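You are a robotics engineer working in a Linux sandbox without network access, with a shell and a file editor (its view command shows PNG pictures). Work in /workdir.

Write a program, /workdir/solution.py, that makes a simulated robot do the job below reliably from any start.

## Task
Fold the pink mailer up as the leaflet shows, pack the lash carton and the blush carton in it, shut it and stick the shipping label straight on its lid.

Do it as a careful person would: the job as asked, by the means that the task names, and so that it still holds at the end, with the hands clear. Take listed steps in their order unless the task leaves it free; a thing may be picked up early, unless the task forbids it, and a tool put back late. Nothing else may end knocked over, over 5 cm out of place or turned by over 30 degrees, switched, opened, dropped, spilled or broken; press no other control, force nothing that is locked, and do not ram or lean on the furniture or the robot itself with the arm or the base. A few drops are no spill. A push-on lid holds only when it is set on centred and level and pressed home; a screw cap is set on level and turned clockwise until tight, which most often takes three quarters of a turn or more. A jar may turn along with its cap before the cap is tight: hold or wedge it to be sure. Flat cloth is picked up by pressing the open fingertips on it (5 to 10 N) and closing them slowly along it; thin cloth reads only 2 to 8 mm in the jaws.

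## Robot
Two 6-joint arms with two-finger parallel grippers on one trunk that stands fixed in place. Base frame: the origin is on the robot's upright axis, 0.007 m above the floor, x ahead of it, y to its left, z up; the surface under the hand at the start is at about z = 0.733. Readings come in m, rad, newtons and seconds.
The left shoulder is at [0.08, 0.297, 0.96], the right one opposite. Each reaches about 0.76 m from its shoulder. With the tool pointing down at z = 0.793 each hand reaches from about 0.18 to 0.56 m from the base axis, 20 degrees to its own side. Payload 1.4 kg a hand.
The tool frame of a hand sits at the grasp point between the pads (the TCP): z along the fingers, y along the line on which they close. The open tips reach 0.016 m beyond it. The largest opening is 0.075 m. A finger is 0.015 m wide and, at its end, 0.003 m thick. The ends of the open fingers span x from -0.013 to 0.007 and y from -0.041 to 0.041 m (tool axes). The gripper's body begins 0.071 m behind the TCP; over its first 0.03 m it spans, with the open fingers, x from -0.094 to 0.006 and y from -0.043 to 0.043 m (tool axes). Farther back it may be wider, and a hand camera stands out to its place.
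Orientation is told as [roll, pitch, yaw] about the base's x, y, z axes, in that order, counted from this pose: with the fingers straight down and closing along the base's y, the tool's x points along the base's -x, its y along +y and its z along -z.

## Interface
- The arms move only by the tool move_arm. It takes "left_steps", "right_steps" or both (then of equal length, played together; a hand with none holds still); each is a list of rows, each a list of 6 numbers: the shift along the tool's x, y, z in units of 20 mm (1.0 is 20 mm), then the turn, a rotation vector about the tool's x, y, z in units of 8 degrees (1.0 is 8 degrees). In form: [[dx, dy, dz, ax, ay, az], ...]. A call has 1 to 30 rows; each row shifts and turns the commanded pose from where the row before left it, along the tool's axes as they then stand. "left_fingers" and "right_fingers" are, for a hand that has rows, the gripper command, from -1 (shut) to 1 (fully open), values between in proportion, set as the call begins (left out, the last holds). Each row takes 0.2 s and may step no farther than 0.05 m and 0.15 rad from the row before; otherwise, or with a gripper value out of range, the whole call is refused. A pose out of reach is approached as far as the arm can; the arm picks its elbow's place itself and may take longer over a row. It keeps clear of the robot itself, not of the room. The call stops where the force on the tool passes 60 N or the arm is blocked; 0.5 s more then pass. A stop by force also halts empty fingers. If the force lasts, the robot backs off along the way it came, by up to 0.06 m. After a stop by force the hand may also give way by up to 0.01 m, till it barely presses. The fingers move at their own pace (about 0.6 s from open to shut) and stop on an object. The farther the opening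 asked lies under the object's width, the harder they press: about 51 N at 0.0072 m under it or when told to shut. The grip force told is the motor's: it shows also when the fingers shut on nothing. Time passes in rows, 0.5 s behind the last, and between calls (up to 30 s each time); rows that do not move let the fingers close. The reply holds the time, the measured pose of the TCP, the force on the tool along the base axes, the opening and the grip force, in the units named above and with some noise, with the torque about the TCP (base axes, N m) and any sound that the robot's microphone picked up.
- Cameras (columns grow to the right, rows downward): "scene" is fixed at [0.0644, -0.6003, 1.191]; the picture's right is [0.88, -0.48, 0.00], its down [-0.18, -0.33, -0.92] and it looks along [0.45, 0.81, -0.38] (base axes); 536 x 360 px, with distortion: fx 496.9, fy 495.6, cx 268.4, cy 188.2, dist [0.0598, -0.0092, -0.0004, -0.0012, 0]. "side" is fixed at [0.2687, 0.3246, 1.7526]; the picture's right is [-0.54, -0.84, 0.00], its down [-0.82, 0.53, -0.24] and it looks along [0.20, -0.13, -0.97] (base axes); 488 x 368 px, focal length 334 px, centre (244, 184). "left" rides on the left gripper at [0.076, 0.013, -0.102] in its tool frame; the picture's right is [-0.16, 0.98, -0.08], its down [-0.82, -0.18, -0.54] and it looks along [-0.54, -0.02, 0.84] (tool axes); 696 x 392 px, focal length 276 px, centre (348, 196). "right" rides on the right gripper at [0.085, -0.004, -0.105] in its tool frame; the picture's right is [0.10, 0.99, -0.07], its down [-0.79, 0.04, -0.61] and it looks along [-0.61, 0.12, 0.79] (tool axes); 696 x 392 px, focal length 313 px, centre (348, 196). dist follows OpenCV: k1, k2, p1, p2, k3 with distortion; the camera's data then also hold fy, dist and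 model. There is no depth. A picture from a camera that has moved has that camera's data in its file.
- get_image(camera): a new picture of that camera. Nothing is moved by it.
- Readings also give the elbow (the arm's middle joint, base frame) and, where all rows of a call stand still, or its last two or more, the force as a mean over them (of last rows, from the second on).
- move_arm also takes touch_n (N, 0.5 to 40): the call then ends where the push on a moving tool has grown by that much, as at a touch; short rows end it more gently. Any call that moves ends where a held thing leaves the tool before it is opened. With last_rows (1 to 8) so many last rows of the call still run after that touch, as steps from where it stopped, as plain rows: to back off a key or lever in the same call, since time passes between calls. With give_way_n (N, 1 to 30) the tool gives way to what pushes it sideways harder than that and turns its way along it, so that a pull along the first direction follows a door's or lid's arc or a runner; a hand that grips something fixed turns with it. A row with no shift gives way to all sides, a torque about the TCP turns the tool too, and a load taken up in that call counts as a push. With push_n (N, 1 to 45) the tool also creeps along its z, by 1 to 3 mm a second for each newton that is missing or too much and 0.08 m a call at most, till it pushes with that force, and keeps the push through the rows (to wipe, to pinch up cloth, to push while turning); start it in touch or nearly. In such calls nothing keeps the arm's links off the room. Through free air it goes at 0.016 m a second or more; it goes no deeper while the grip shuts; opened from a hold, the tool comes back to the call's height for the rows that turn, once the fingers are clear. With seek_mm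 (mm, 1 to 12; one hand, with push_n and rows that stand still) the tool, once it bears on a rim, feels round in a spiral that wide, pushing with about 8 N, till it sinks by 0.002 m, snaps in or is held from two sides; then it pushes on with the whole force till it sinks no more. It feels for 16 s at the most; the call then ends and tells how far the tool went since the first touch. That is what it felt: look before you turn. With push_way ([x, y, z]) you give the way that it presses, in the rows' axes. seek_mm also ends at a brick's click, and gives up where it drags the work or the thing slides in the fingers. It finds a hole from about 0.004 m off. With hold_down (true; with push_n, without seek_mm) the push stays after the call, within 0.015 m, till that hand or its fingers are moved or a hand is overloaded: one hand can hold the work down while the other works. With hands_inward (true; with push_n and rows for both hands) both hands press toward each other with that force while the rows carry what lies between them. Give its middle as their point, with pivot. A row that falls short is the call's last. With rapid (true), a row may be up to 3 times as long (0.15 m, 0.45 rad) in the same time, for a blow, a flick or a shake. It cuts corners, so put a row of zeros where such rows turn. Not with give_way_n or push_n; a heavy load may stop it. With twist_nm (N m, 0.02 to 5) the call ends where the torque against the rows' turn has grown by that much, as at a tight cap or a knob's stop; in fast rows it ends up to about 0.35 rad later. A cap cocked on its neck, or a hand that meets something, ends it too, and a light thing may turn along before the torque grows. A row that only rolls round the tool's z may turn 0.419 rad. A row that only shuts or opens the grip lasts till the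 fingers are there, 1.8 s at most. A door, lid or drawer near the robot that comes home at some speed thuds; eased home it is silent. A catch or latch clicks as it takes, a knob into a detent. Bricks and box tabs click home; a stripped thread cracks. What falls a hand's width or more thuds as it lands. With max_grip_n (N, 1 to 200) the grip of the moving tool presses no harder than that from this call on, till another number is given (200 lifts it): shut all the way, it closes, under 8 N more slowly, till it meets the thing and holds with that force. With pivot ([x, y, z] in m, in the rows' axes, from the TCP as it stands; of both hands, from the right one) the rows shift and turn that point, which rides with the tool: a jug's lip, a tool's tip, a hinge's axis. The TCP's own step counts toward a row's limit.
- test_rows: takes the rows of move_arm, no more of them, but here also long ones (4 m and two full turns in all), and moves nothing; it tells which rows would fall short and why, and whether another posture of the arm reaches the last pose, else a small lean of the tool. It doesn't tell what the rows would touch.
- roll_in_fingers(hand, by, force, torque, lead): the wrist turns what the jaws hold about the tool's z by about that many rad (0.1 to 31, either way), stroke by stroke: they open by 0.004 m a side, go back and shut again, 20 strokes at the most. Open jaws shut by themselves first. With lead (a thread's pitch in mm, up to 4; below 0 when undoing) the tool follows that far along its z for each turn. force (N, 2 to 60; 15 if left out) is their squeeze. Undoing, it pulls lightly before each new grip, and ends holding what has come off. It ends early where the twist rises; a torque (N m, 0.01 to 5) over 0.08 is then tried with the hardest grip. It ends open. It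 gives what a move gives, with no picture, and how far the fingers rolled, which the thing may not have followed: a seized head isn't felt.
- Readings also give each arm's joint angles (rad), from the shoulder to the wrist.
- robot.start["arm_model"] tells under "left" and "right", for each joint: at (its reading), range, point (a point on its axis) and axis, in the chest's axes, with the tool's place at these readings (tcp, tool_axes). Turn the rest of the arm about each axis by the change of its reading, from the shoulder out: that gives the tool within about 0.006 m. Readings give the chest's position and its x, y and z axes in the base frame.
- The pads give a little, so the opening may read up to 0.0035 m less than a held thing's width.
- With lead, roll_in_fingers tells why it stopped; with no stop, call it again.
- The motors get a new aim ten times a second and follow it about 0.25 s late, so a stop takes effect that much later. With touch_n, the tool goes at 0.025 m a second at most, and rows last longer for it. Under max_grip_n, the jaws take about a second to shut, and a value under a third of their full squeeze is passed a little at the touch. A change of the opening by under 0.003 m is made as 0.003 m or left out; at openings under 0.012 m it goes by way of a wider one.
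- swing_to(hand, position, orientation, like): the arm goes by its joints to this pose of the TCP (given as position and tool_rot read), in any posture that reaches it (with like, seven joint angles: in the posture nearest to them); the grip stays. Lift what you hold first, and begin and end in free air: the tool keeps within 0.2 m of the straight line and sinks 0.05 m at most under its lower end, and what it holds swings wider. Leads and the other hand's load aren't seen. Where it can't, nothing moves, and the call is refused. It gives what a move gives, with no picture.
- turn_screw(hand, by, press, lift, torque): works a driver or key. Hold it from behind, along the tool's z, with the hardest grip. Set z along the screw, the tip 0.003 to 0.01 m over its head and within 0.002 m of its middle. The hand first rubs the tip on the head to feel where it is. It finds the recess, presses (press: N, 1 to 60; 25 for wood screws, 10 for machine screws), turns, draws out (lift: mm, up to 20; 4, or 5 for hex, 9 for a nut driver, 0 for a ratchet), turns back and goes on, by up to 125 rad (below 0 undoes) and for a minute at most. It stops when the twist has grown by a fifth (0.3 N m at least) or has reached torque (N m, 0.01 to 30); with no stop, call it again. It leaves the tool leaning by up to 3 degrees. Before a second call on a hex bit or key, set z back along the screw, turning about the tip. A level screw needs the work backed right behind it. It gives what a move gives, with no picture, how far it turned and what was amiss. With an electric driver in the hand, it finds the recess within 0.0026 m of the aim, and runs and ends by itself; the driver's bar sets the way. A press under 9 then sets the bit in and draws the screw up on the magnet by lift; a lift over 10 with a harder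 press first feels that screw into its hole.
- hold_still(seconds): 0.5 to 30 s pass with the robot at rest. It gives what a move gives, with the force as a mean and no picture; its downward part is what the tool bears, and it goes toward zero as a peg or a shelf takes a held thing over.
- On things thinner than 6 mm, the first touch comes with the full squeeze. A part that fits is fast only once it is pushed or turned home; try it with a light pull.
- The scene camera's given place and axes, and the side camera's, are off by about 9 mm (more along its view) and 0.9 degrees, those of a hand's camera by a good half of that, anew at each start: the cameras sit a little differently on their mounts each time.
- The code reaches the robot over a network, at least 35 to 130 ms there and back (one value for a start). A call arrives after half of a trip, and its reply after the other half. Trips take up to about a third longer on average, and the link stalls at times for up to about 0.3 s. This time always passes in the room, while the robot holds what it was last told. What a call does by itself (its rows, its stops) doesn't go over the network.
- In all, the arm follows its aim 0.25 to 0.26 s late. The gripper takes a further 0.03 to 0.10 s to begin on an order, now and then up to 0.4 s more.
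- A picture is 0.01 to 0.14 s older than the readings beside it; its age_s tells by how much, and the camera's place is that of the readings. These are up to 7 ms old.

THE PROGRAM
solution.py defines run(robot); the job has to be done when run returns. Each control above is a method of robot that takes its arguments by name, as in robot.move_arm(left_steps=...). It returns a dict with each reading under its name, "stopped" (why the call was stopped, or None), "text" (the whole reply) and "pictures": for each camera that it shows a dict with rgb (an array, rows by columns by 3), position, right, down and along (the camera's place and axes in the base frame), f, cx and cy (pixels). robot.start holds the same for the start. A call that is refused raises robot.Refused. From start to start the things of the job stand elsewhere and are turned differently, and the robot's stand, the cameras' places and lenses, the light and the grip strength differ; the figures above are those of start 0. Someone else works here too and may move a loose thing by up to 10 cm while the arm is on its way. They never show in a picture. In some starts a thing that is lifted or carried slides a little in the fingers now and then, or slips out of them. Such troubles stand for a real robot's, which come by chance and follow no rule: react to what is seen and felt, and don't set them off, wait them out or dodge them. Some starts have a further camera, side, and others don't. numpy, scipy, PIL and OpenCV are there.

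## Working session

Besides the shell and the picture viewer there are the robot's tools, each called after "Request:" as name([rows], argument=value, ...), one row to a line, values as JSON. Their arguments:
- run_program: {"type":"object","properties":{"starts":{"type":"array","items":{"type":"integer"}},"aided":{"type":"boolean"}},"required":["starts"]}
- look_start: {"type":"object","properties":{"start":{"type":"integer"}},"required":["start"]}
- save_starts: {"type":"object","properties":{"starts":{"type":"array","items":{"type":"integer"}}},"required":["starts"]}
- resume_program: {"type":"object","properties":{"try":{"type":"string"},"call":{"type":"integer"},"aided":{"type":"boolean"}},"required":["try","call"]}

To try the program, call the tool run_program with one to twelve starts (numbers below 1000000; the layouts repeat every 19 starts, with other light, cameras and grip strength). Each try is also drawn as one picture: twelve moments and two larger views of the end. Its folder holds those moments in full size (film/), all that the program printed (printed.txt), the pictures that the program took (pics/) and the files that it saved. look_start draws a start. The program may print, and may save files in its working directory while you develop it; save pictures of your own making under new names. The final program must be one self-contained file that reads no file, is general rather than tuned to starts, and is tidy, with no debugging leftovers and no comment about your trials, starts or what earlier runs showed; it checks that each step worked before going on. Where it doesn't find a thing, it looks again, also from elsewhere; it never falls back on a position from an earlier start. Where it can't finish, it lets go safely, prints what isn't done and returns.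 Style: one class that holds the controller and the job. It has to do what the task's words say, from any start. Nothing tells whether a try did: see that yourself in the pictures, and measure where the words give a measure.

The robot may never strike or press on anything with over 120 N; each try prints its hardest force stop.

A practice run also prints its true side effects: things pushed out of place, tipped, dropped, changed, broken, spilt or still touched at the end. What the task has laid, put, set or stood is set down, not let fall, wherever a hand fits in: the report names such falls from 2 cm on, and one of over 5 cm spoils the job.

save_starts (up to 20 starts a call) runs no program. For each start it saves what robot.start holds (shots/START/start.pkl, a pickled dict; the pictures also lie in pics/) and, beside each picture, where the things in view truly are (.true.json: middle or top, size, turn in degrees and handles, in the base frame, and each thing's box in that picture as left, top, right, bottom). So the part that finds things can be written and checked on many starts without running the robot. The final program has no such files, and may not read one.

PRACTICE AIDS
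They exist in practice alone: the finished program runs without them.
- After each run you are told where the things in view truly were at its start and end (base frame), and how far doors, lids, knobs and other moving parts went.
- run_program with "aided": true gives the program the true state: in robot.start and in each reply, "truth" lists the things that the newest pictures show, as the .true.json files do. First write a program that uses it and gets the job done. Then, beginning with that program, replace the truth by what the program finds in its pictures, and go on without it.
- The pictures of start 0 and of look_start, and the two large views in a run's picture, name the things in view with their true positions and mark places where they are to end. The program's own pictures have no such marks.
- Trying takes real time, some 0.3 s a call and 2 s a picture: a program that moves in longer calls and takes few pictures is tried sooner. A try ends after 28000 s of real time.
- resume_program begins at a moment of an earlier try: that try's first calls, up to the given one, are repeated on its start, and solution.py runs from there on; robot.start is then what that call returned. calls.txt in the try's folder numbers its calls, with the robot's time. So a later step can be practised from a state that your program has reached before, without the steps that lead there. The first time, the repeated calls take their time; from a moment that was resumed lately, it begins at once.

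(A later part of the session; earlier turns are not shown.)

```bash
cd /workdir && cat src/f_pack.py src/f_lid.py && sed -n '/def stand_by/,$p' src/c_track.py
```

```text
    # ---------------------------------------------------------------- the cartons

    def on_carton(self, frame, grasp, up=0, press=0):
        """The path point for the left hand that has a carton in its jaws; grasp tells its lean and place along it."""
        return spot(frame, (grasp[1], 0, 8 + up), aimed(slant(grasp[0], 0), (-1, 0, 0)), (0, 0, -press))

    def choose_grasp(self, name):
        """The carton's frame, turned so that the fingers lean along its x, and the grasp that suits the arm best."""
        frame, size = self.cartons[name]
        other, other_size = self.cartons["blush" if name == "lash" else "lash"]

        def merit(option):
            turned, (lean, along), short = option
            fingers = np.c_[carry(turned, [(along, side * (size[1] / 2 + 15), 0) for side in (-1, 1)]), [8, 8]]
            return (min(self.ease("left", *(self.on_carton(*option[:2], up) for up in (0, 40))),
                        15 + block_gap(fingers, other, np.r_[other_size / 2, 20])) - abs(lean - 18) / 2 - short)

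        return max(((frame @ level_pose(0, 0, 0, yaw * DEG), (lean, 8 - short - 0.55 * (size[0] - size[1])), short)
                    for yaw in range(0, 360, 180 if name == "lash" else 90)
                    for lean in range(0, 49, 6) for short in (0, 16)), key=merit)[:2]

    def pick_carton(self, name, frame, grasp, above=50, play=24, lift=32):
        """Lifts a carton a little; gives the grasp as it came out, or None if the jaws don't hold it."""
        width = min(75, self.cartons[name][1][1] + play)
        self.move(fingers={"left": width}, speed=200, left=[self.on_carton(frame, grasp, up) for up in (above, 25)])
        self.settle("left", within=2); status(self, f"over {grasp}", "left")
        self.move(speed=80, left=[self.on_carton(frame, grasp)])
        self.grip_carton(name); status(self, "grip", "left")
        grasp = grasp[0], carry(invert(frame), self.tip("left")[:3, 3])[0]
        if self.holds(name):
            self.way_back["left"] = [self.on_carton(frame, grasp, up) for up in (80, 0)]
            self.move(left=[self.on_carton(frame, grasp, lift)]); status(self, "up", "left")
        if self.holds(name):
            return grasp
        self.way_back.clear()
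        self.move(fingers={"left": width}, left=[self.goal["left"]] * 3 + [self.on_carton(frame, grasp, above)])
        return None

    def grip_carton(self, name):
        """Narrows the jaws by a millimetre at a time until they press a carton lightly.

        The jaws make no step under 3 mm and squeeze hard on what they meet short of the opening asked.
        So they open by 5 mm and are twice asked to close by a little less than their least step.
        """
        for change in [self.cartons[name][1][1] + 8 - self.opening("left")] + [-2.35, 5, -2.35] * 12:
            self.move(fingers={"left": self.opening("left") + change}, squeeze=200, left=[self.goal["left"]] * 2)
            if self.reading["left_finger_force"] > 2.5:
                break
        dprint("     g", self.cartons[name][1][1].round(1), self.opening("left"), self.reading["left_finger_force"])

    def holds(self, name):
        return self.reading["left_finger_force"] > 0.8 and self.opening("left") < self.cartons[name][1][1] + 7

    def set_carton_down(self, name, frame, grasp, way):
        """Carries the held carton along path points and sets it down at a frame; tells whether it stayed in the jaws."""
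        for point in way:
            self.move(left=[point])
            if not self.holds(name):
                self.cartons[name] = (pose((*self.tip("left")[:2, 3], self.table)), self.cartons[name][1])
                self.way_back.clear()
                return False
        self.move(speed=40, left=[self.on_carton(frame, grasp, 6)])
        self.settle("left", within=2)
        self.move(speed=40, left=[self.on_carton(frame, grasp, 0, 1)]); status(self, "down", "left")
        self.way_back.clear()
        self.cartons[name] = (frame, self.cartons[name][1])
        self.move(fingers={"left": self.opening("left") + 10}, left=[self.on_carton(frame, grasp, up) for up in (0, 0, 0, 85)])
        return True

    def park_carton(self, name, grasp):
        """Sets the held carton down where it is out of the way and easy to take again."""
        size, here = self.cartons[name][1], self.tip("left")[:3, 3]

        def merit(frame):
            points = self.on_carton(frame, grasp), self.on_carton(frame, (18, grasp[1]))
            return min(self.room_for(name, frame, size), self.ease("left", *points)) - np.linalg.norm(frame[:3, 3] - here) / 100

        frame = max((level_pose(x, y, self.table, np.arctan2(y - 300, x - 60))
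                     for x in range(280, 620, 20) for y in range(240, 620, 20)), key=merit)
        return self.set_carton_down(name, frame, grasp, [self.on_carton(frame, grasp, 32)])

    def clear_room(self):
        """Moves the cartons that lie where the blank is going to be."""
        for _ in range(5):
            name = min(CARTONS, key=lambda key: self.room_for(key, *self.cartons[key]))
            if self.room_for(name, *self.cartons[name]) > -12:
                break
            self.find_carton(name)
            grasp = self.pick_carton(name, *self.choose_grasp(name))
            if grasp:
                self.park_carton(name, grasp)

    def slot(self, name):
        """A carton's frame in the tray: the two lie end to end across its middle, clear of the lid's wings and tuck flap."""
        x = self.cartons["blush"][1][0] / 2 + 4 if name == "lash" else 2 - self.cartons["lash"][1][0] / 2
        return self.box @ pose((x, 2, CARD))

    def in_tray(self, frame):
        return (np.abs(carry(invert(self.box), frame[:3, 3])[:2]) < (85, 50)).all()

    def bring_carton(self, name):
        """Takes a carton from the table to its slot, or first to where it can be taken more steeply."""
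        if self.in_tray(self.find_carton(name)[0]):
            return self.shift_carton(name)
        grasp = self.pick_carton(name, *self.choose_grasp(name))
        if grasp and grasp[0] > 24:
            self.park_carton(name, grasp)
        elif grasp:
            way = [self.on_carton(self.box @ pose((x, -10, CARD)), grasp, up) for x, up in ((-220, 40), (-170, 78))]
            way += [self.on_carton(self.slot(name) @ pose((-7, 0, 0)), grasp, up) for up in (78, 6)]
            self.set_carton_down(name, self.slot(name), grasp, way)

    def shift_carton(self, name):
        """Takes a carton that lies askew in the tray to its slot."""
        frame, size = self.cartons[name]
        yaw = yaw_of(self.box) + wrap(yaw_of(frame) - yaw_of(self.box), np.pi if name == "lash" else np.pi / 2)
        grasp = self.pick_carton(name, level_pose(*frame[:3, 3], yaw), (18, 8 - 0.55 * (size[0] - size[1])), 75, 16, 6)
        if grasp:
            self.set_carton_down(name, self.slot(name), grasp, [])

    def look_into_tray(self):
        """Notes the cartons that lie in the tray; gives for each how far it juts out toward a wing, the tuck flap or the other's slot."""
        self.move(speed=200, left=[self.shifted("left", (0, 0, max(0, 95 - self.place_of("left")[2])))])
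        view, = self.look_from(left=self.near("left", (-14, -26, 122), (0, 0, -1), (-1, -1, 0)))
        before, juts = self.box, {}
        if self.fit_mailer([self.evidence(view)], []) > 0.08 or np.linalg.norm((self.box - before)[:2, 3]) > 25:
            self.box = before
            raise RuntimeError("the tray is not where it was")
        for name, side in zip(CARTONS, (1, -1)):
            frame, _ = self.measure_carton(view, name, self.box @ pose((0, 0, CARD))) or (BASE, None)
            if self.in_tray(frame):
                size = self.cartons[name][1]
                corners = carry(invert(self.slot(name)) @ frame, np.c_[size * list(product((-0.5, 0.5), repeat=2)), np.zeros(4)])
                outward = side * corners[:, 0]
                juts[name] = max(outward.max() - size[0] / 2, -outward.min() - size[0] / 2 - 4, -corners[:, 1].min() - 42)
                self.cartons[name] = (frame, size); dprint(name, carry(invert(self.box), frame[:3, 3]), round(wrap(yaw_of(frame) - yaw_of(self.box), np.pi / 2) / DEG), size, _, juts[name])
        self.move(speed=220, left=[self.aside("left")]); cartons(self)
        return juts

    # ---------------------------------------------------------------- the lid

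    def aside(self, hand):
        """A path point beside the tray from which the hand can go in clear of the open lid."""
        return self.near(hand, (-180, -50, 120), slant(40, 0), (-1, -0.4, 0))

    def turn_wing(self, hand):
        """Pinches a wing, pulls the lid upright by it and bends it so that it stays half way in."""
        def point(lid, angle, back=0, pull=0):
            along = turn(1, (11 - angle / 10) * DEG) @ slant(90, -35)
            return self.near(hand, (-108, 184, CARD / 2) - back * along, along, push=(0, -pull, 0), on=self.panel("left wing", lid=lid, wing=angle))

        lid, wing = self.angles["lid"], self.angles[hand + " wing"]
        self.move(fingers={hand: 44}, speed=200, **{hand: [self.aside(hand), point(lid, wing, 75), point(lid, wing)]}); status(self, "astride", hand); snap(self, "t")
        self.grip_card(hand, "lid's wing")
        if lid < -6:
            self.move(**{hand: [point(lid / 2, wing, 0, 2)] + [point(14, 20, 0, 3)] * 2}); status(self, "upright", hand)
        self.move(**{hand: [point(0, angle) for angle in (35, 60, 85, 102)]}); status(self, "turned", hand); snap(self, "t f")
        self.move(fingers={hand: 44}, **{hand: [point(0, 80), point(0, 60), point(0, 50, 70)]}); status(self, "off", hand)
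        self.angles["lid"] = 0

    def fold_wing(self, hand):
        """Pushes a wing on round with one finger and squeezes it on the lid, so that it springs back to square."""
        def point(angle, push=0, gap=3, radius=39, width=66):
            frame = self.panel("left wing", lid=self.angles["lid"] + 2.5 * push * np.cos(angle * DEG), wing=angle)
            place = carry(frame, (-87.2 - radius, 172 + angle / 17, -gap))
            return self.near(hand, place, slant(42, 0), (1, 0, 0), push * frame[:3, 2], (0, width / 2, 0))

        half_round = self.near(hand, (-190, 20, 130), slant(45, 0))
        self.move(fingers={hand: 66}, speed=200, **{hand: [half_round, point(20, 0, 16, 80), point(40, 0, 8, 28)]}); status(self, "at", hand); snap(self, "t")
        self.move(speed=100, **{hand: [point(54, 0.5, 3, 29), point(70, 3, 3, 32), point(90, 3.3, 3, 34)]}); status(self, 90, hand); snap(self, "t")
        self.move(speed=100, **{hand: [point(115, 3.3, 3, 35), point(135, 3.3, 3, 37)]}); status(self, 135, hand); snap(self, "t f")
        self.move(fingers={hand: 0}, squeeze=200, **{hand: [point(a, 0, 2, 38, w) for a, w in [(135, 50), (145, 26)] + [(170, 10)] * 12]}); status(self, 170, hand); snap(self, "t")
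        self.move(fingers={hand: 66}, **{hand: [point(170, 0, 2, 38, 10), point(150, 0, 2, 34, 36), point(120, 0, 2, 34), point(80, 0, 40, 34), half_round, self.aside(hand)]}); status(self, "off", hand)

    def fold_tuck(self, hand):
        def point(angle, lid, back=0):
            along = slant(90, -65)
            return self.near(hand, (-55, 258, CARD / 2) - back * along, along, (-1, 0, 0), on=self.panel("tuck", lid=lid, tuck=angle))
        lid = self.angles["lid"]
        self.move(fingers={hand: 36}, speed=200, **{hand: [self.near(hand, (-170, 10, 220), slant(35, 10), (-1, 0, 0)), self.near(hand, (-115, carry(self.panel("lid"), (0, 270, 0))[1], 215), slant(30, 0), (-1, 0, 0)), point(0, lid)]}); status(self, "at", hand)
        self.grip_card(hand, "tuck flap")
        self.move(**{hand: [point(a, -5) for a in (20, 45, 70, 92)]}); status(self, 90, hand)
        self.move(**{hand: [point(70, -3), point(45, 0)]}); status(self, 45, hand)
        self.move(fingers={hand: 36}, **{hand: [point(45, 0, back) for back in (0, 0, 50)]}); status(self, "off", hand)

    def shut_lid(self, hand):
        """Takes the corner of lid and tuck between the jaws, swings it in behind the front wall and presses the lid home."""
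        def point(panel, radius, lid, tuck, pitch, width, press, gap=0, push=0):
            place = carry(self.panel(panel, lid=lid, tuck=tuck), (-4, 229.2 + radius, -gap))
            return self.near(hand, place, slant(pitch, 90) + [0.58, 0, 0], (-1, 0, 0), (0, push, -press), (0, np.sign(radius) * width / 2, 0))
        on_tuck = lambda lid, tuck, pitch, press, push=0, gap=0: point("tuck", 47, lid, tuck, pitch, 66, press, gap, push)
        on_lid = lambda lid, pitch, width, press, gap=0: point("lid", -34, lid, 0, pitch, width, press, gap)
        other, lid, tuck = OTHER[hand], self.angles["lid"], self.angles["tuck"]
        behind = lambda x=-28, y=64.5, z=31, push=0: self.near(other, (x, y, z), slant(52, 0), push=(0, -push, 0))
        self.move(fingers={other: 52}, speed=200, **{other: [behind(-150, 60, 120), behind(-100, 74, 95), behind(-34, 74, 40), behind()]})
        self.settle(other); status(self, "behind", other)
        self.move(fingers={hand: 66}, **{hand: [point("tuck", 75, lid, tuck, 25, 66, 0, 20), on_tuck(lid, tuck, 20, 0, gap=12)]}); self.settle(hand); status(self, "over", hand)
        self.move(speed=80, **{hand: [on_tuck(lid + 8, tuck + 2, 20, 0), on_tuck(lid + 15, tuck + 10, 20, 1), on_tuck(lid + 17, tuck + 23, 18, 2.6, 0.8)]}); status(self, 68, hand)
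        self.move(speed=80, **{hand: [on_tuck(13 + lid / 2, 86, 10, 4.5, 2)], other: [behind(push=0.8)]}); status(self, 88, hand)
        self.move(speed=80, **{hand: [on_tuck(7, 100, 0, 6, 2.8), on_tuck(5, 112, -8, 6.5, 3)], other: [behind(push=1.2)]}); status(self, "bent", hand); snap(self, "L", 1.2, (0, 0, 120))
        self.move(fingers={hand: 44}, squeeze=200, **{hand: [on_lid(10, -10, 44, 3)] * 2, other: [behind()]}); status(self, "grip", hand); snap(self, "L", 1.2, (0, 0, 120)); [self.look(camera) for camera in self.colours]
        self.move(speed=80, **{hand: [on_lid(a, a - 20, 44, 5) for a in (20, 35, 50)]}); status(self, 50, hand); snap(self, "L", 1.2, (0, 0, 120))
        self.move(speed=80, **{hand: [on_lid(a, a - 20, 44, 5) for a in (60, 68)]}); status(self, 68, hand); snap(self, "L", 1.2, (0, 0, 120))
        self.move(fingers={hand: 48}, **{hand: [on_lid(70, 12, 48, 4.5)]}); status(self, 70, hand); snap(self, "L", 1.2, (0, 0, 120))
        self.move(fingers={hand: 70}, **{hand: [on_lid(72, 0, 70, 4.5)]}); status(self, 72, hand); snap(self, "L", 1.2, (0, 0, 120))
        self.move(speed=60, **{hand: [on_lid(91, 10, 70, 8)]}); status(self, "shut", hand)
        self.note(self.robot.hold_still(seconds=7)); status(self, "held", hand)
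        self.move(**{hand: [on_lid(91, 10, 70, 0, gap) for gap in (0, 70)]}); status(self, "off", hand)
        self.move(speed=200, **{other: [behind(-40, 72, 45), behind(-100, 72, 110)]})

    def stand_by(self, hand):
        """A path point beside the mailer from which the hand's camera sees all of it."""
        side = SIDE[hand]
        place = np.clip(self.box[0, 3] - 10, 380, 440), np.clip(self.box[1, 3], -100, 200) + 200 * side, self.table + 150
        return spot(BASE, place, aimed(slant(20, -65 * side), slant(90, 150 * side)))

    def locate(self, hands, expected=()):
        """Lets hands stand by and measures the mailer's pose and some creases, given with their expected angles.

        Where that doesn't explain the pictures, it searches widely and for all creases.
        """
        self.move(fingers=dict.fromkeys(hands, 0), speed=220, **{hand: [self.stand_by(hand)] for hand in hands})
        for hand in self.adrift & set(hands):
            self.anchor(hand)
        self.angles.update(expected)
        loose = self.loose_creases()
        names = [name for name in loose if name in expected or (name in ("back", "lid") and self.angles["back"] > 50)]
        views = [self.evidence(self.look(camera)) for camera in self.colours]
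        doubt = self.fit_mailer(views, names); seen(self, doubt, names)
        if doubt > 0.08:
            doubt = self.fit_mailer(views, loose, widely=True); seen(self, doubt, loose)
        require(doubt < 0.15, "the mailer was lost from sight")

    def loose_creases(self):
        """The creases that the rolled sides don't hold."""
        return [name for name in list(PANELS)[1:] if "top" not in name and ("wing" in name or name.split()[0] not in self.rolled)
                and not (self.rolled and name in ("front", "back"))]
```

```bash
cd /workdir && sed -n '/def pointing/,/def look_round/p' src/c_see.py; sed -n '/def measure_carton/,/def find_label/p' src/c_see.py | head -70; H=xx W=200 ./x.sh 103_start308 90 150
```

```text
    def pointing(self, hand, target, distance):
        """A path point from which the hand's camera sees a place just beyond the open fingertips."""
        heading = np.arctan2(target[1] - 300 * SIDE[hand], target[0] - 60) / DEG
        rots = {lean: aimed(slant(lean, heading), -slant(90, heading)) for lean in range(-10, 61, 7)}
        points = {lean: spot(BASE, target - rot @ [15 - 0.5 * distance, 0, distance], rot) for lean, rot in rots.items()}
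        return points[max(points, key=lambda lean: self.ease(hand, points[lean]) - abs(lean - 4) / 3)]

    def look_from(self, **points):
        """Takes hands, with open jaws, to path points; gives their cameras' views from there."""
        self.move(fingers=dict.fromkeys(points, 75), speed=220, **{hand: [point] for hand, point in points.items()})
        return [self.look(hand) for hand in points]

    def sight_carton(self, name, views):
        """Notes where the views show a carton; tells whether they do."""
        rough = self.spot_carton(views, name)
        if rough is not None:
            nearest = sorted(views, key=lambda view: np.linalg.norm((view["eye"] - rough)[:2, 3]))
            found = (self.measure_carton(view, name, rough) for view in nearest)
            self.cartons[name] = next(filter(None, found), (rough, CARTONS[name]))
        return rough is not None

    def look_round(self, views):
    def measure_carton(self, view, name, about):
        """A carton's frame (x along it, on its underside) and size, if a hand's view shows it whole near a frame."""
        own, stripe = self.carton_pixels(view, name)
        solid = {key: ndimage.binary_opening(self.carton_pixels(view, key)[0], np.ones((4, 4))) for key in CARTONS}
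        away = {key: cv2.distanceTransform(np.uint8(~solid[key]), cv2.DIST_L2, 3) for key in CARTONS}
        whole = np.uint8((own | stripe) & (away[name] <= np.minimum(*away.values())))
        whole = cv2.morphologyEx(whole, cv2.MORPH_CLOSE, np.ones((7, 7), np.uint8))
        whole = cv2.morphologyEx(whole, cv2.MORPH_OPEN, np.ones((3, 3), np.uint8))
        labels, count = ndimage.label(whole)
        sizes = np.bincount(labels[own], minlength=count + 1)[1:]
        for index in np.argsort(-sizes)[:(sizes > 150).sum()]:
            hull = cv2.convexHull(np.argwhere(labels == index + 1)[:, ::-1].astype(np.float32))[:, 0]
            area, footprint = cv2.intersectConvexConvex(
                *(np.float32(on_plane(view, hull, about[2, 3] + z)) for z in (0, CARTON_HEIGHT)))
            if area > 1000 and in_view(view, hull, np.inf, 1).all():
                (x, y), size, angle = cv2.minAreaRect(footprint)
                frame = level_pose(x, y, about[2, 3], (angle + 90 * (size[1] > size[0])) * DEG)
                size = np.sort(size)[::-1]
                if np.abs(size / CARTONS[name] - 1).max() < 0.2 and np.linalg.norm((frame - about)[:2, 3]) < 160:
                    return frame, size
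        return None

    def trace_label(self, views, frame, reaches=(12, 6, 3), hidden=-12):
        """Fits the label's frame, within its plane, to its edges beyond y = hidden; None if they aren't there."""
        points, ways = along_edges(LABEL, 3)
        for view in views:
            view.update(image=np.minimum(3 * self.hues(view)[2], 1.5), usable=self.unhidden[view["name"]])

        def moved(x):
            return frame @ level_pose(10 * x[0], 10 * x[1], 0, 0.2 * x[2])

        def choose(view, x):
            here, ahead = (project(view, carry(moved(x), p))[0] for p in (points, points + ways))
            return unit(ahead - here)[:, ::-1] * [-1, 1], points[:, 1] > hidden

        x, fitted, shown = follow_edges(views, lambda x: carry(moved(x), points * (1 + x[3] / 100)), choose, 4, reaches)
        return moved(x) if fitted.sum() > max(30, 0.7 * shown.sum()) else None

    def spot_label(self, view):
        """The frame of the label on its dark feeder, with y toward the feeder's back, if a hand's view shows it."""
        red, blue, light = self.hues(view)
        white = np.clip(8 * (blue - red - 0.03), 0, 1) * (light > -0.15) * (red < 0.06)
        image = (white - np.clip(-4 * (light + 0.1), 0, 1)) * self.unhidden[view["name"]]
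        image, seen = self.top_view(view, np.float32(image), self.table + FEEDER_HEIGHT)
        x, y, yaw, contrast = match_shape((image * seen)[:150, :160], LABEL * 0.9, FEEDER_TOP, range(-168, -10, 4))
        frame = level_pose(x, y, self.table + FEEDER_HEIGHT, yaw)
        steep = unit(view["eye"][:3, 3] - frame[:3, 3])[2] > 0.5
        return self.trace_label([view], frame) if contrast > 1.1 and steep else None

    def pointing(self, hand, target, distance):
        """A path point from which the hand's camera sees a place just beyond the open fingertips."""
        heading = np.arctan2(target[1] - 300 * SIDE[hand], target[0] - 60) / DEG
        rots = {lean: aimed(slant(lean, heading), -slant(90, heading)) for lean in range(-10, 61, 7)}
        points = {lean: spot(BASE, target - rot @ [15 - 0.5 * distance, 0, distance], rot) for lean, rot in rots.items()}
        return points[max(points, key=lambda lean: self.ease(hand, points[lean]) - abs(lean - 4) / 3)]

    def look_from(self, **points):
        """Takes hands, with open jaws, to path points; gives their cameras' views from there."""
        self.move(fingers=dict.fromkeys(points, 75), speed=220, **{hand: [point] for hand, point in points.items()})
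        return [self.look(hand) for hand in points]

    def sight_carton(self, name, views):
        """Notes where the views show a carton; tells whether they do."""
        rough = self.spot_carton(views, name)
        if rough is not None:
            nearest = sorted(views, key=lambda view: np.linalg.norm((view["eye"] - rough)[:2, 3]))
            found = (self.measure_carton(view, name, rough) for view in nearest)
            self.cartons[name] = next(filter(None, found), (rough, CARTONS[name]))
        return rough is not None

== state 90 placed
91 hold r[1 4 5] w0.0 box[-0 -0 0] 0 
93 V l[-3 0 -1] w0.0 box[-0 -0 0] -0 lbe=42
95 before l[0 -2 -3] w30.0 box[-0 -0 0] -0 lbe=17
96 in l[2 -1 -3] w30.0 box[-0 -0 0] -0 lbe=17
97 under l[1 -3 -6] w30.0 box[-0 -0 0] -0 lbe=36
98 grip l[3 -2 -2] w2.2 box[-0 1 0] -0 lbe=42
99 58 l[1 -2 -1] w2.2 box[1 1 0] 1 bw=58 lbe=42
101 free l[1 -2 0] w2.2 box[1 1 1] 1 bw=30 lbe=43
103 drawn l[1 -1 0] w2.2 box[2 -0 1] -0 bw=30 lbe=42
104 hold r[-1 6 12] w0.0 box[1 1 0] -0 bw=30 lbe=43
105 off l[2 -3 -7] w26.3 box[1 1 0] -0 bw=22 lbe=21
112 V l[30 5 -10] w0.0 box[4 7 0] 7 bw=22 lbe=21
114 before l[1 -1 -1] w30.0 box[4 7 0] 7 bw=22 lbe=21
115 in l[4 -5 -2] w30.0 box[4 7 0] 7 bw=22 lbe=21
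116 under l[6 -5 0] w30.0 box[4 7 0] 7 bw=22 lbe=21
117 grip l[3 -2 0] w0.0 box[4 7 0] 7 bw=22 lbe=21
125 V l[38 10 -9] w0.0 box[5 7 0] 8 bw=21 lbe=21
127 before l[2 -5 -2] w30.0 box[5 7 0] 8 bw=21 lbe=21
128 in l[3 -2 1] w30.0 box[5 7 0] 8 bw=21 lbe=21
129 under l[5 -5 0] w30.0 box[5 7 0] 8 bw=21 lbe=21
130 grip l[2 -3 -1] w0.0 box[5 7 0] 8 bw=21 lbe=21
 ! 138 169.2 ['the left forearm leant on something, up to 6 N']
138 V l[38 17 -7] w0.0 box[2 5 0] 8 bw=21 lbe=21
 ! 139 170.8 ['the left forearm leant on something, up to 5 N']
140 before l[3 9 -2] w30.0 box[2 5 0] 8 bw=21 lbe=21
141 in l[5 4 1] w30.0 box[2 5 0] 8 bw=21 lbe=21
142 under l[4 -3 0] w30.0 box[2 5 0] 8 bw=21 lbe=21
143 grip l[2 0 -1] w0.0 box[2 5 0] 8 bw=21 lbe=21
 ! 144 178.0 ["left hand out of reach, approached as far as the arm can: row 5 (row 5: the arm would meet the robot's body; short by 0.016 m and 0.0 rad)"]
TROUBLE let_go:1205 <take_ear:1269 <raise_front_wall:1299 <raise_walls:1762 a move fell short (out of reach)
 ! 146 180.3 ["left hand out of reach, approached as far as the arm can: row 2 (row 2: the arm would meet the robot's body; short by 0.022 m and 0.0 rad)"]
 ! 147 181.3 ["left hand out of reach, approached as far as the arm can: row 2 (row 2: the arm would meet the robot's body; short by 0.023 m and 0.0 rad)"]
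 ! 151 187.7 ['right hand out of reach, approached as far as the arm can: row 5 (row 5: joint 4 at its end (1 is at the shoulder); short by 0.01 m and 0.0 rad)']
```

```bash
cd /workdir && cat t74.py t60.py t86.py; H=xx W=200 ./x.sh 103_start321 105 165; sed -n '/^def status/,/^def /p' dev/devlib.py; sed -n '/^def snap/,/^def /p' dev/devlib.py; sed -n '/^def gauge/,/^def /p' dev/devlib.py
```

```text
from lib import *
import sys,glob
def job(run,n):
    L=pickle.load(open(f'runs/{run}/log.pkl','rb'))
    j=MailerJob.__new__(MailerJob); j.__dict__.update(pickle.load(open(glob.glob(f'runs/{run}/state_*_cal.pkl')[0],'rb'))[2]); upgrade(j)
    for name,k,r,st in L:
        if r.get('n',0)<=n and st:
            j.__dict__.update(pickle.loads(st))
            if 'left_position' in r: j.reading=r
    return j
if __name__=='__main__':
  self=job(sys.argv[1],int(sys.argv[2])); target=self.places['flat']
  swing, start, end = wrap(yaw_of(target) - yaw_of(self.box)), carry(self.box, HUB), carry(target, HUB)
  print(start,end,swing/DEG,self.label[:3,3],self.corner[:2,3],yaw_of(self.corner)/DEG)
  for part in sorted({np.clip(swing, -limit * DEG, limit * DEG) for limit in (0, 25, 40)}):
    poses = []
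    for share in np.linspace(0, 1, 7):
        nearer = 35 * share * min(1, abs(swing - share * part) / 0.4)
        hub = start + min(1, 1.5 * share) * (end - start) - [nearer, 0, 0]
        poses.append(level_pose(*hub, yaw_of(self.box) + share * part) @ pose(-HUB))
    for pair in NOOKS:
        left, right = sorted(pair, key=lambda nook: -poses[3][1, :2] @ nook[:2])
        paths = {"left": self.in_nook("left", left, right, poses), "right": self.in_nook("right", right, left, poses)}
        abreast = min(frame[1, :2] @ unit(np.subtract(left[:2], right[:2])) for frame in poses)
        if abreast>.3: print(round(part/DEG),left[:2],right[:2],f'ab{abreast:.2f}',*[f'{h[0]} e{self.ease(h,*p[::3]):.0f} t{self.table_margin([t[:3,3] for t,_ in p[2:-3]]):.0f} {p[3][0][:2,3].astype(int)}{p[-4][0][:2,3].astype(int)}' for h,p in paths.items()])
import sys,glob,cv2,numpy as np
def sheet(run,cam,sel,name,cols=3,sc=.6):
    fs=sorted(glob.glob(f'runs/{run}/pics/*_{cam}.png'))[sel]; F=[]
    for f in fs:
        im=cv2.resize(cv2.imread(f),None,fx=sc,fy=sc,interpolation=cv2.INTER_AREA); cv2.putText(im,f.split('/')[-1],(3,14),0,.45,(0,255,0)); F.append(im)
    F+=[F[0]*0]*(-len(F)%cols); cv2.imwrite(name,np.vstack([np.hstack(F[i:i+cols]) for i in range(0,len(F),cols)]))
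if __name__=='__main__':
    a=sys.argv; sheet(a[1],a[2],eval('np.s_['+a[3]+']'),a[4] if len(a)>4 else 'v/a.png')
from lib import *
import sys
L=pickle.load(open(f'runs/{sys.argv[1]}/log.pkl','rb')); h=sys.argv[4]
for name,k,r,st in L:
    n=r.get('n',0)
    if int(sys.argv[2])<=n<=int(sys.argv[3]) and 'left_position' in r:
        j=MailerJob.__new__(MailerJob); j.reading=r; j.__dict__.update(pickle.loads(st))
        print(n,r['time'],len(k.get(h+'_steps',[])),k.get('max_grip_n'),r[h+'_finger_force'],'F',j.force(h),'q',(j.read_joints(h)/DEG).round(),'aim',(arm_joints(h,j.aim[h])[0]/DEG).round(),'lead',(j.aim[h]-j.read_tool(h))[:3,3].round(),'load',j.goal[h][1][0])
== state 105 placed
106 hold r[2 2 1] w0.0 box[-2 0 0] -0 
108 V l[-2 4 0] w0.0 box[-1 0 0] -0 lbe=45
110 before l[1 1 -3] w30.0 box[-1 0 0] -0 lbe=18
111 in l[4 0 -3] w30.0 box[-1 0 0] -0 lbe=18
112 under l[-1 -3 -10] w30.0 box[-1 0 0] -0 lbe=34
113 grip l[3 0 -2] w2.1 box[-1 0 0] -0 lbe=42
114 58 l[0 -2 -3] w2.1 box[-1 0 0] -0 bw=55 lbe=42
116 free l[1 -3 -2] w2.1 box[-1 0 0] -0 bw=28 lbe=43
118 drawn l[1 1 -1] w2.1 box[-1 1 0] -1 bw=29 lbe=43
119 hold r[-4 5 7] w0.0 box[-2 1 0] -1 bw=29 lbe=44
120 off l[0 1 -11] w26.1 box[-2 1 0] -1 bw=21 lbe=21
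127 V l[33 11 -9] w0.0 box[5 2 0] 3 bw=21 lbe=21
129 before l[0 0 -3] w30.0 box[5 2 0] 3 bw=21 lbe=21
130 in l[2 -1 -1] w30.0 box[5 2 0] 3 bw=21 lbe=21
131 under l[3 0 -1] w30.0 box[5 2 0] 3 bw=21 lbe=21
132 grip l[1 1 0] w0.0 box[5 2 0] 3 bw=21 lbe=21
140 V l[40 15 -8] w0.0 box[6 5 0] 5 bw=20 lbe=21
142 before l[-1 2 -3] w30.0 box[6 5 0] 5 bw=20 lbe=21
143 in l[1 3 -2] w30.0 box[6 5 0] 5 bw=20 lbe=21
144 under l[2 -1 -3] w30.0 box[6 5 0] 5 bw=20 lbe=21
145 grip l[0 0 -2] w0.0 box[6 5 0] 5 bw=20 lbe=21
153 V l[35 14 -7] w0.0 box[-1 4 0] 6 bw=20 lbe=21
155 before l[1 3 -3] w30.0 box[-1 4 0] 6 bw=20 lbe=21
156 in l[3 3 -1] w30.0 box[-1 4 0] 6 bw=20 lbe=21
157 under l[4 0 -1] w30.0 box[-1 4 0] 6 bw=20 lbe=21
158 grip l[1 2 -3] w0.0 box[-1 4 0] 6 bw=20 lbe=21
def status(j,tag='',*hands):
    R=j.robot; s=f'[{R.n} {j.reading["time"]}] {tag}'
    for h in hands: s+=f' {h[0]}{(j.box[:3,:3].T@(j.tip(h)-j.goal[h][0])[:3,3]).round()+0} F{(j.box[:3,:3].T@j.force(h)).round()} w{j.opening(h):.1f}'
    if 'pink mailer' in R.fresh and j.box is not None:
        d=invert(j.box)@getattr(j,'gauge',BASE)@true_box(R.fresh); s+=f' box{d[:3,3].round()} {yaw_of(d)/DEG:.0f}'+(f' tilt{R.fresh["pink mailer"]["tilt"]}' if R.fresh["pink mailer"]["tilt"] else '')
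    s+=' '+' '.join(f"{short(n)}={t['now']:.0f}" for n,t in sorted(R.fresh.items()) if 'now' in t and abs(t['now'])>2.5)
    if BENT: s+=f' BENT{BENT}'; BENT.clear()
    if R.rep: s+=' | '+' '.join(f'{k}:{f:.0f}'.replace(' ','_') for k,f in R.rep.touch.items() if f>.3); R.rep.touch={}
    dprint(s.replace('.  ',' ').replace('. ',' ').replace('.]',']').replace('  ',' '))
def keep(j,tag):
def snap(j,*a,**k):
    if j.robot.rep: j.robot.rep.snap(*a,**k)
def short(n): return ''.join(w[0] for w in n.split()[2:])
def gauge(j):
    if not hasattr(j,'gauge'): j.gauge=j.box@invert(true_box(j.robot.T))
    return j.gauge
def seen(j,doubt,names):
```

```bash
cd /workdir && cat > t88.py <<'E'
from lib import *
import sys,glob
from t74 import job
for run in sorted(glob.glob('runs/103_*')):
    L=pickle.load(open(f'{run}/log.pkl','rb'))
    ns=[int(l[1:].split()[0]) for l in open(run+'/out.txt') if '] V ' in l][:2]
    for n in ns:
        j=job(run[5:],n-1)
        T=[r for _,_,r,_ in L if r.get('n',0)<=n-1 and 'truth' in r]
        T={t['name']:t for r in T for t in r['truth']} if isinstance(T[-1]['truth'],list) else T[-1]['truth']
        B=true_box(T)
        line=[l for l in open(run+'/out.txt') if l.startswith(f'[{n} ')and '] V ' in l][0]
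        print(run[-3:],n,'box',j.box[:3,3].round(),round(yaw_of(j.box)/DEG),'true-est',(invert(j.box)@B)[:3,3].round(1),round(yaw_of(invert(j.box)@B)/DEG,1),'at',j.place_of('left').round(),'trim',(j.trim['left']*100).round(1),'q',(j.read_joints('left')/DEG).round(),line.split(' F')[0].split('V')[1])
E
./b.sh 99; python3 t88.py; sed -n '/^PANELS/,/^$/p' src/a_head.py
```

```text
305 120 box [345.  -5. 748.] -85 true-est [7.4 0.9 1.6] -1.3 at [-154.   83.    8.] trim [-0.1  0.8 -0.3 -0.   0.4  0.3] q [-19.  43.   3. -50.  -4.  24.]  l[ 0 3 -1]
305 139 box [425.  90. 748.] -88 true-est [12.7  3.5  1.6] -1.0 at [-158.  -80.    9.] trim [-0.1  0.8 -0.3 -0.   0.4  0.3] q [ -9.  28.  31. -62.  -4.  11.]  l[ 1 3 -3]
306 108 box [349.  40. 731.] -80 true-est [ 1.7 -3.9  3.4] 0.2 at [-155.   83.    8.] trim [-0.3  1.1 -0.5 -0.2  0.3  0. ] q [-11.  42.  11. -53.  -3.  23.]  l[-3 1 -2]
306 127 box [423.  87. 731.] -88 true-est [ 2.3 -4.5  3.4] 0.2 at [-154.  -81.    7.] trim [-0.3  1.1 -0.5 -0.2  0.3  0. ] q [ -9.  31.  31. -62.  -4.  13.]  l[-2 -1 -1]
308 93 box [374.  70. 740.] -81 true-est [7.2 3.4 0.5] -1.3 at [-154.   82.    9.] trim [-0.2  0.6  0.1 -0.3  0.3  0.2] q [ -7.  44.   4. -52.  -5.  14.]  l[-3 0 -1]
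308 112 box [427. 140. 740.] -88 true-est [9.3 5.  0.5] -1.0 at [-155.  -80.    9.] trim [-0.2  0.6  0.1 -0.3  0.3  0.2] q [  0.  29.  31. -63.  -6.  -1.]  l[ 30 5 -10]
310 127 box [391.  10. 740.] -75 true-est [  5.1 -13.7   3.9] -1.5 at [-157.   81.    8.] trim [-0.   0.7  0.  -0.1  0.1  0.6] q [-14.  45.   3. -49.  -3.  31.]  l[-1 -1 -1]
310 146 box [455.  90. 740.] -88 true-est [11.5 -8.5  3.9] -1.2 at [-157.  -84.    8.] trim [-0.   0.7  0.  -0.1  0.1  0.6] q [ -9.  34.  23. -57.  -3.  11.]  l[-1 -2 -2]
313 154 box [389.  62. 737.] -76 true-est [1.7 5.8 1.2] -0.2 at [-157.   83.    7.] trim [ 0.1  0.6  0.9 -0.9  0.1  0. ] q [ -6.  45.   5. -52.  -3.  18.]  l[-5 2 -2]
313 173 box [423.  88. 737.] -88 true-est [0.2 6.3 1.2] 0.0 at [-156.  -83.    8.] trim [ 0.1  0.6  0.9 -0.9  0.1  0. ] q [ -9.  30.  32. -64.  -3.   8.]  l[-4 1 -1]
315 83 box [334.  77. 744.] -82 true-est [1.9 3.3 1.8] 0.1 at [-156.   83.   11.] trim [ 0.1  1.  -0.7  0.2  0.2  0.2] q [ -6.  38.  14. -54.  -4.  13.]  l[-3 1 -2]
315 101 box [423.  89. 744.] -88 true-est [0.2 3.9 1.8] 0.6 at [-154.  -81.    9.] trim [ 0.1  1.  -0.7  0.2  0.2  0.2] q [ -8.  29.  30. -61.  -4.  10.]  l[-2 2 -1]
316 104 box [407.   5. 736.] -77 true-est [-2.7 -5.1  2.1] 0.1 at [-154.   82.    8.] trim [-0.5  0.1  0.3 -0.2  0.5  0.5] q [-14.  50.  -6. -45.  -1.  25.]  l[ 0 -1 1]
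316 123 box [454.  88. 736.] -88 true-est [-1.3 -3.9  2.1] 0.3 at [-155.  -82.    8.] trim [-0.5  0.1  0.3 -0.2  0.5  0.5] q [ -8.  34.  24. -58.  -1.   8.]  l[ 2 -2 0]
317 104 box [378. 102. 733.] -75 true-est [-2.2 -5.3  2.4] 0.0 at [-154.   81.    7.] trim [-0.3  0.9 -0.1  0.2  0.5  0.8] q [ -1.  43.   9. -51.  -3.  17.]  l[-7 -2 1]
317 123 box [424. 151. 733.] -87 true-est [ 1.2 -5.7  2.4] 0.4 at [-155.  -84.    7.] trim [-0.3  0.9 -0.1  0.2  0.5  0.8] q [  2.  30.  33. -61.  -3.   1.]  l[ 3 -14 -7]
318 61 box [393.  82. 737.] -75 true-est [11.4  4.9  2.2] -2.8 at [-156.   79.    2.] trim [ 0.2  2.4  0.5 -0.7 -0.9 -0.5] q [ -6.  44.   5. -56.  -3.  15.]  l[ -9 1 -10]
318 82 box [425. 118. 737.] -88 true-est [11.4  7.9  2.2] -2.7 at [-154.  -85.    3.] trim [ 0.2  2.4  0.5 -0.7 -0.9 -0.5] q [ -6.  30.  32. -67.  -3.   2.]  l[-8 -2 -9]
319 127 box [356.  73. 740.] -83 true-est [ 0.2 -6.5  1.6] -0.8 at [-156.   82.    9.] trim [ 0.2  0.6 -0.2 -0.1 -0.1  0.2] q [ -7.  43.   8. -50.  -3.   9.]  l[-3 0 -1]
319 146 box [424. 128. 740.] -88 true-est [ 2.2 -4.   1.6] -0.4 at [-155.  -82.    9.] trim [ 0.2  0.6 -0.2 -0.1 -0.1  0.2] q [ -2.  29.  32. -61.  -3.  -1.]  l[-3 0 -1]
320 77 box [413.  31. 743.] -75 true-est [ -3.3 -11.5   3.5] -0.7 at [-155.   84.    9.] trim [ 0.2  0.6 -0.2 -0.3 -0.   0.4] q [-11.  48.  -4. -44.  -3.  24.]  l[-6 -1 0]
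320 95 box [426.  91. 743.] -87 true-est [ 4.3 -9.9  3.5] -0.5 at [-155.  -81.    7.] trim [ 0.2  0.6 -0.2 -0.3 -0.   0.4] q [ -9.  29.  32. -60.  -3.  10.]  l[ 0 0 -2]
321 108 box [395.  11. 743.] -82 true-est [0.8 9.4 0.9] -0.8 at [-153.   87.    7.] trim [-0.1  1.7 -1.9  0.9  0.5 -0.1] q [-14.  52. -11. -45.  -2.  22.]  l[-2 4 0]
321 127 box [455.  93. 743.] -89 true-est [ 3.5 10.5  0.9] -0.6 at [-154.  -77.   10.] trim [-0.1  1.7 -1.9  0.9  0.5 -0.1] q [ -7.  35.  20. -58.  -3.   7.]  l[33 11 -9]
PANELS = {
    "floor": (None, (0, 0), 0, [(-98.2, -56.5), (98.2, -56.5), (98.2, 56.5), (-98.2, 56.5)]),
    "front": ("floor", (0, -1), 56.5, [(95, -56.5), (-95, -56.5), (-95, -119.4), (95, -119.4)]),
    "back": ("floor", (0, 1), 56.5, [(-95, 56.5), (95, 56.5), (95, 119.4), (-95, 119.4)]),
    "lid": ("back", (0, 1), 119.4, [(-87.2, 119.4), (87.2, 119.4), (87.2, 229.2), (-87.2, 229.2)]),
    "tuck": ("lid", (0, 1), 229.2, [(-82, 229.2), (82, 229.2), (82, 270), (76, 281), (66, 286),
                                    (-66, 286), (-76, 281), (-82, 270)]),
    **{f"{side} {name}": (parent.format(side), (-sign, 0), crease, [(-sign * x, y) for x, y in corners])
       for side, sign in SIDE.items() for name, parent, crease, corners in (
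           ("front ear", "front", 95, [(95, -59.5), (95, -117.5), (123, -115.5), (147, -101.5), (147, -62.5)]),
           ("back ear", "back", 95, [(95, 59.5), (95, 117.5), (123, 115.5), (147, 101.5), (147, 62.5)]),
           ("outer", "floor", 98.2, [(98.2, -58), (98.2, 58), (161.3, 58), (161.3, -58)]),
           ("top", "{} outer", 161.3, [(161.3, -53.6), (161.3, 53.6), (168, 53.6), (168, -53.6)]),
           ("inner", "{} top", 168, [(168, -53.6), (168, 53.6), (229, 51.3), (229, -51.3)]),
           ("wing", "lid", 87.2, [(87.2, 222.5), (87.2, 122), (98, 124.5), (110, 131.5), (121, 142.5),
                                  (131, 155), (140.3, 170), (140.3, 205)]))}}
```

```bash
cd /workdir && cat mk.py build.sh; sed -n '/^def run/,$p' dev/devlib.py; cat dev/e31.py; sed -n '108,113p' runs/103_start308/calls.txt | cut -c1-100; sed -n '123,128p' runs/103_start321/calls.txt | cut -c1-100
```

```text
# mk.py run call : make a kept state for any call of a run
import sys,pickle,glob,numpy as np
run='runs/'+sys.argv[1]; n=int(sys.argv[2])
L=pickle.load(open(run+'/log.pkl','rb'))
fs=[f for f in sorted(glob.glob(run+'/state_*.pkl'),key=lambda f:int(f.split('state_')[1].split('_')[0])) if int(f.split('state_')[1].split('_')[0])<n]
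first=open(run+'/out.txt').readline()
_,tag,d=pickle.load(open(fs[-1] if fs else first.split()[1],'rb'))
for name,k,r,st in L:
    if r.get('n',0)<=n and st:
        d.update({a:b for a,b in pickle.loads(st).items() if b is not None}); has='load' in pickle.loads(st)
        if 'left_position' in r: d['reading']={k:v for k,v in r.items() if k!='pictures'}
if not has: d['load']={h:(g[1]*[[0,0,1],[1,1,0]] if g[1][0,2]<-12 else g[1]) for h,g in d['goal'].items()}
pickle.dump((n,sys.argv[3] if len(sys.argv)>3 else tag,d),open(f'{run}/state_{n}_mid.pkl','wb')); print(d['reading']['time'],d['load'])
#!/bin/bash
# build.sh exp.py : dev build ; build.sh : final
cd /workdir
if [ -n "$1" ]; then cat src/[a-y]_*.py dev/devlib.py $@ > solution.py; echo "K=${K:-99}" >> solution.py; cat src/[a-y]_*.py dev/devlib.py > lib.py; else cat src/*.py > solution.py; fi
python3 -m py_compile solution.py
def run(robot):
    j,tag=make_job(robot)
    try: experiment(j,tag)
    except Exception: dprint(' <'.join(f'{f.name}:{f.lineno}' for f in traceback.extract_tb(sys.exc_info()[2])[:0:-1]),repr(sys.exc_info()[1])[:150])
    finally: j.robot.save()
def replay(run):
    """job (from the run's or its parent's kept state) and its views"""
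    import glob
    L=pickle.load(open(run+'/log.pkl','rb')); fs=sorted(glob.glob(run+'/state_*.pkl'),key=lambda f:int(f.split('state_')[1].split('_')[0]))
    first=open(run+'/out.txt').readline()
    if first.startswith('resumed'): fs=[first.split()[1]]
    j=MailerJob.__new__(MailerJob); j.__dict__.update(pickle.load(open(fs[0],'rb'))[2]); V=[]; T={}
    for name,k,r,st in L:
        if 'left_position' in r: j.reading=r
        if st: j.__dict__.update(pickle.loads(st))
        fresh={t['name']:t for t in r.get('truth') or []}; T={**T,**fresh}
        if name=='get_image':
            c=k['camera']; v=dict(r['pictures'][c],name=c,n=r['n'],T=T,fresh=fresh,reading=j.reading,box=j.box,angles=getattr(j,'angles',None)); v['rgb']=cv2.imdecode(v['rgb'],1)
            if c in SIDE: v.update(joints=j.read_joints(c),eye=j.tool(c)@j.mount[c])
            else: v['eye']=j.fixed_eye[c]
            V.append(v)
    return j,V,L
def dirn(lean,az): return np.array([np.sin(lean*DEG)*np.cos(az*DEG),np.sin(lean*DEG)*np.sin(az*DEG),-np.cos(lean*DEG)])
def upgrade(j):
    j.__dict__.setdefault('adrift',set()); j.__dict__.setdefault('held',j.box)
    if not hasattr(j,'load'): j.load={h:SLACK for h in SIDE}; j.goal={h:(g[0],SLACK) for h,g in j.goal.items()}
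def contacts(j):
    import mujoco
    r=j.robot.rep; f=np.zeros(6); o=[]
    for i in range(r.d.ncon):
        mujoco.mj_contactForce(r.m,r.d,i,f); a,b=sorted(r.gn[x] for x in r.d.contact.geom[i])
        if f[0]>.2 and (a[1]!='.' or 1): o.append(f'{a}/{b}{carry(invert(j.box),r.d.contact.pos[i]*1e3).round()}{j.box[:3,:3].T@r.d.contact.frame[i].reshape(3,3).T@f[:3]}')
    dprint('      ',*o)
OPT={}
def O(k,v): return OPT.get(k,v)
def moments(j):
    r=j.robot.rep; d=r.d; m=r.m
    dprint({k:(round(d.qfrc_passive[m.jnt_dofadr[r.j[i]]],2),round(d.qpos[r.q[i]]/DEG),round(r.peak[i]/DEG)) for i,k in enumerate(r.names) if k in('back','lid','front','left wing')})
    for i,h in enumerate(SIDE): dprint(h,j.read_joints(h)/DEG,np.round(d.actuator_force[8*i:8*i+6]*10),j.trim[h]/DEG)
def gauge(j):
    if not hasattr(j,'gauge'): j.gauge=j.box@invert(true_box(j.robot.T))
    return j.gauge
def seen(j,doubt,names):
    R=j.robot; nm=lambda k:''.join(w[0] for w in k.split())
    if 'pink mailer' not in R.T: return dprint(f'[{R.n} {j.reading["time"]}] seen {100*doubt:.0f}% {j.box[:2,3].round()} {yaw_of(j.box)/DEG+90:.0f}',*[f'{nm(k)}={j.angles[k]:.0f}' for k in names])
    A=true_angles(R.T); gauge(j); R.fresh=R.T
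    status(j,f'seen {100*doubt:.0f}% '+' '.join(f'{nm(k)}{j.angles[k]-A.get(k,0):+.0f}' for k in names if abs(j.angles[k]-A.get(k,0))>3.5))
def troubled(j):
    dprint('TROUBLE',' <'.join(f'{f.name}:{f.lineno}' for f in traceback.extract_tb(sys.exc_info()[2])[:0:-1] if f.name not in('require','send','move')),str(sys.exc_info()[1])[:150])
    j.robot.fails=j.robot.__dict__.get('fails',0)+1
    if j.robot.fails>=O('fails',5): raise Exception('too many')
def true_pose(j,n):
    t=j.robot.T[n]; return gauge(j)@level_pose(*np.array(t['centre'])*1e3,t['yaw']*DEG)
def cartons(j,rel=True):
    if 'pink mailer' not in j.robot.T: return
    for n in('lash carton','blush carton','shipping label'):
        F=(invert(gauge(j)@true_box(j.robot.T)) if rel else BASE)@true_pose(j,n); dprint('   ',n.split()[0],F[:3,3].round(),round(yaw_of(F)/DEG),j.robot.T[n]['tilt'],end='')
    dprint()
def experiment(j,tag):
    j.survey(); gauge(j); rng=np.random.default_rng(0); mx=200 if os.getcwd()[-3:]=='319' else 6
    for name in ['blush']:
        j.find_carton(name); frame,grasp=j.choose_grasp(name); w=j.cartons[name][1][1]; wide=min(75,w+24)
        j.move(fingers={"left": wide}, speed=200, left=[j.on_carton(frame, grasp, up) for up in (50, 25)])
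        j.settle("left", within=2)
        j.move(speed=80, left=[j.on_carton(frame, grasp)])
        dprint(name,'true',j.robot.T[name+' carton']['size'],'est',round(w,1),'lean',grasp[0]); w=1e3*j.robot.T[name+' carton']['size'][1]
        def to(x): j.move(fingers={"left": x}, squeeze=mx, left=[j.goal["left"]] * 2)
        for ch in [1.75,2.2,1.75,2.4,1.3,2.2]*3:
            s=f'  {ch}'; to(w+12); to(w+rng.uniform(7,8))
            for _ in range(6):
                to(j.opening("left")-2.8)
                t=j.reading['time']; o=j.opening("left"); to(o-ch)
                F=j.reading["left_finger_force"]; s+=f' {o:.1f}:{j.opening("left"):.1f}'+(f'/{F}' if F>.5 else '')+('*' if j.reading["time"]-t>1.45 else '')
                if F>2.5: break
                to(j.opening("left")+5)
            j.move(left=[j.on_carton(frame, grasp, 25)]); s+=f' | {j.opening("left"):.1f}/{j.reading["left_finger_force"]}'
            j.move(speed=40,left=[j.on_carton(frame, grasp, 0,1)]); s+=f' {j.opening("left"):.1f}/{j.reading["left_finger_force"]}'
            dprint(s)
        j.move(fingers={"left": wide}, left=[j.goal["left"]] * 3 + [j.on_carton(frame, grasp, 80)])
108 127.7 s get_image
109 127.8 s get_image
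110 128.0 s get_image
111 130.8 s move_arm
112 133.9 s move_arm
113 135.5 s move_arm
123 146.6 s get_image
124 146.8 s get_image
125 146.9 s get_image
126 150.0 s move_arm
127 152.8 s move_arm
128 154.5 s move_arm
```

```bash
cd /workdir && python3 mk.py 103_start308 111 && python3 mk.py 103_start321 126 && cat > dev/e32.py <<'E'
def experiment(j,tag):
    arc=j.by_edge("left",-95,-82); length=52; push=5.8; top=46
    path = [arc(length + 8, 0, 3, 0, -4)] * 2 + [arc(length + 4, 0, 3, 3, -4), arc(length, 0, 3, push + 0.5, -4), arc(length, 0, 3, push, -1)]
    path += [arc(length, a, 3 - 0.4 * a, push, 1.6 * min(1, a / 13)) for a in np.array([0, 0.1, 0.25, 0.5, 0.75, 1]) * top]
    for a,b in ((0,2),(2,4),(4,5),(5,7),(7,11)):
        j.move(speed=100,left=path[a:b]); j.look('left'); status(j,f'step {b} {j.place_of("left").round(1)}','left')
E
./build.sh dev/e32.py
```

```text
130.8 {'left': array([[0., 0., 0.],
       [0., 0., 0.]]), 'right': array([[  0.,   0., -25.],
       [  0.,   0.,   0.]])}
150.0 {'left': array([[0., 0., 0.],
       [0., 0., 0.]]), 'right': array([[  0.,   0., -25.],
       [  0.,   0.,   0.]])}
```

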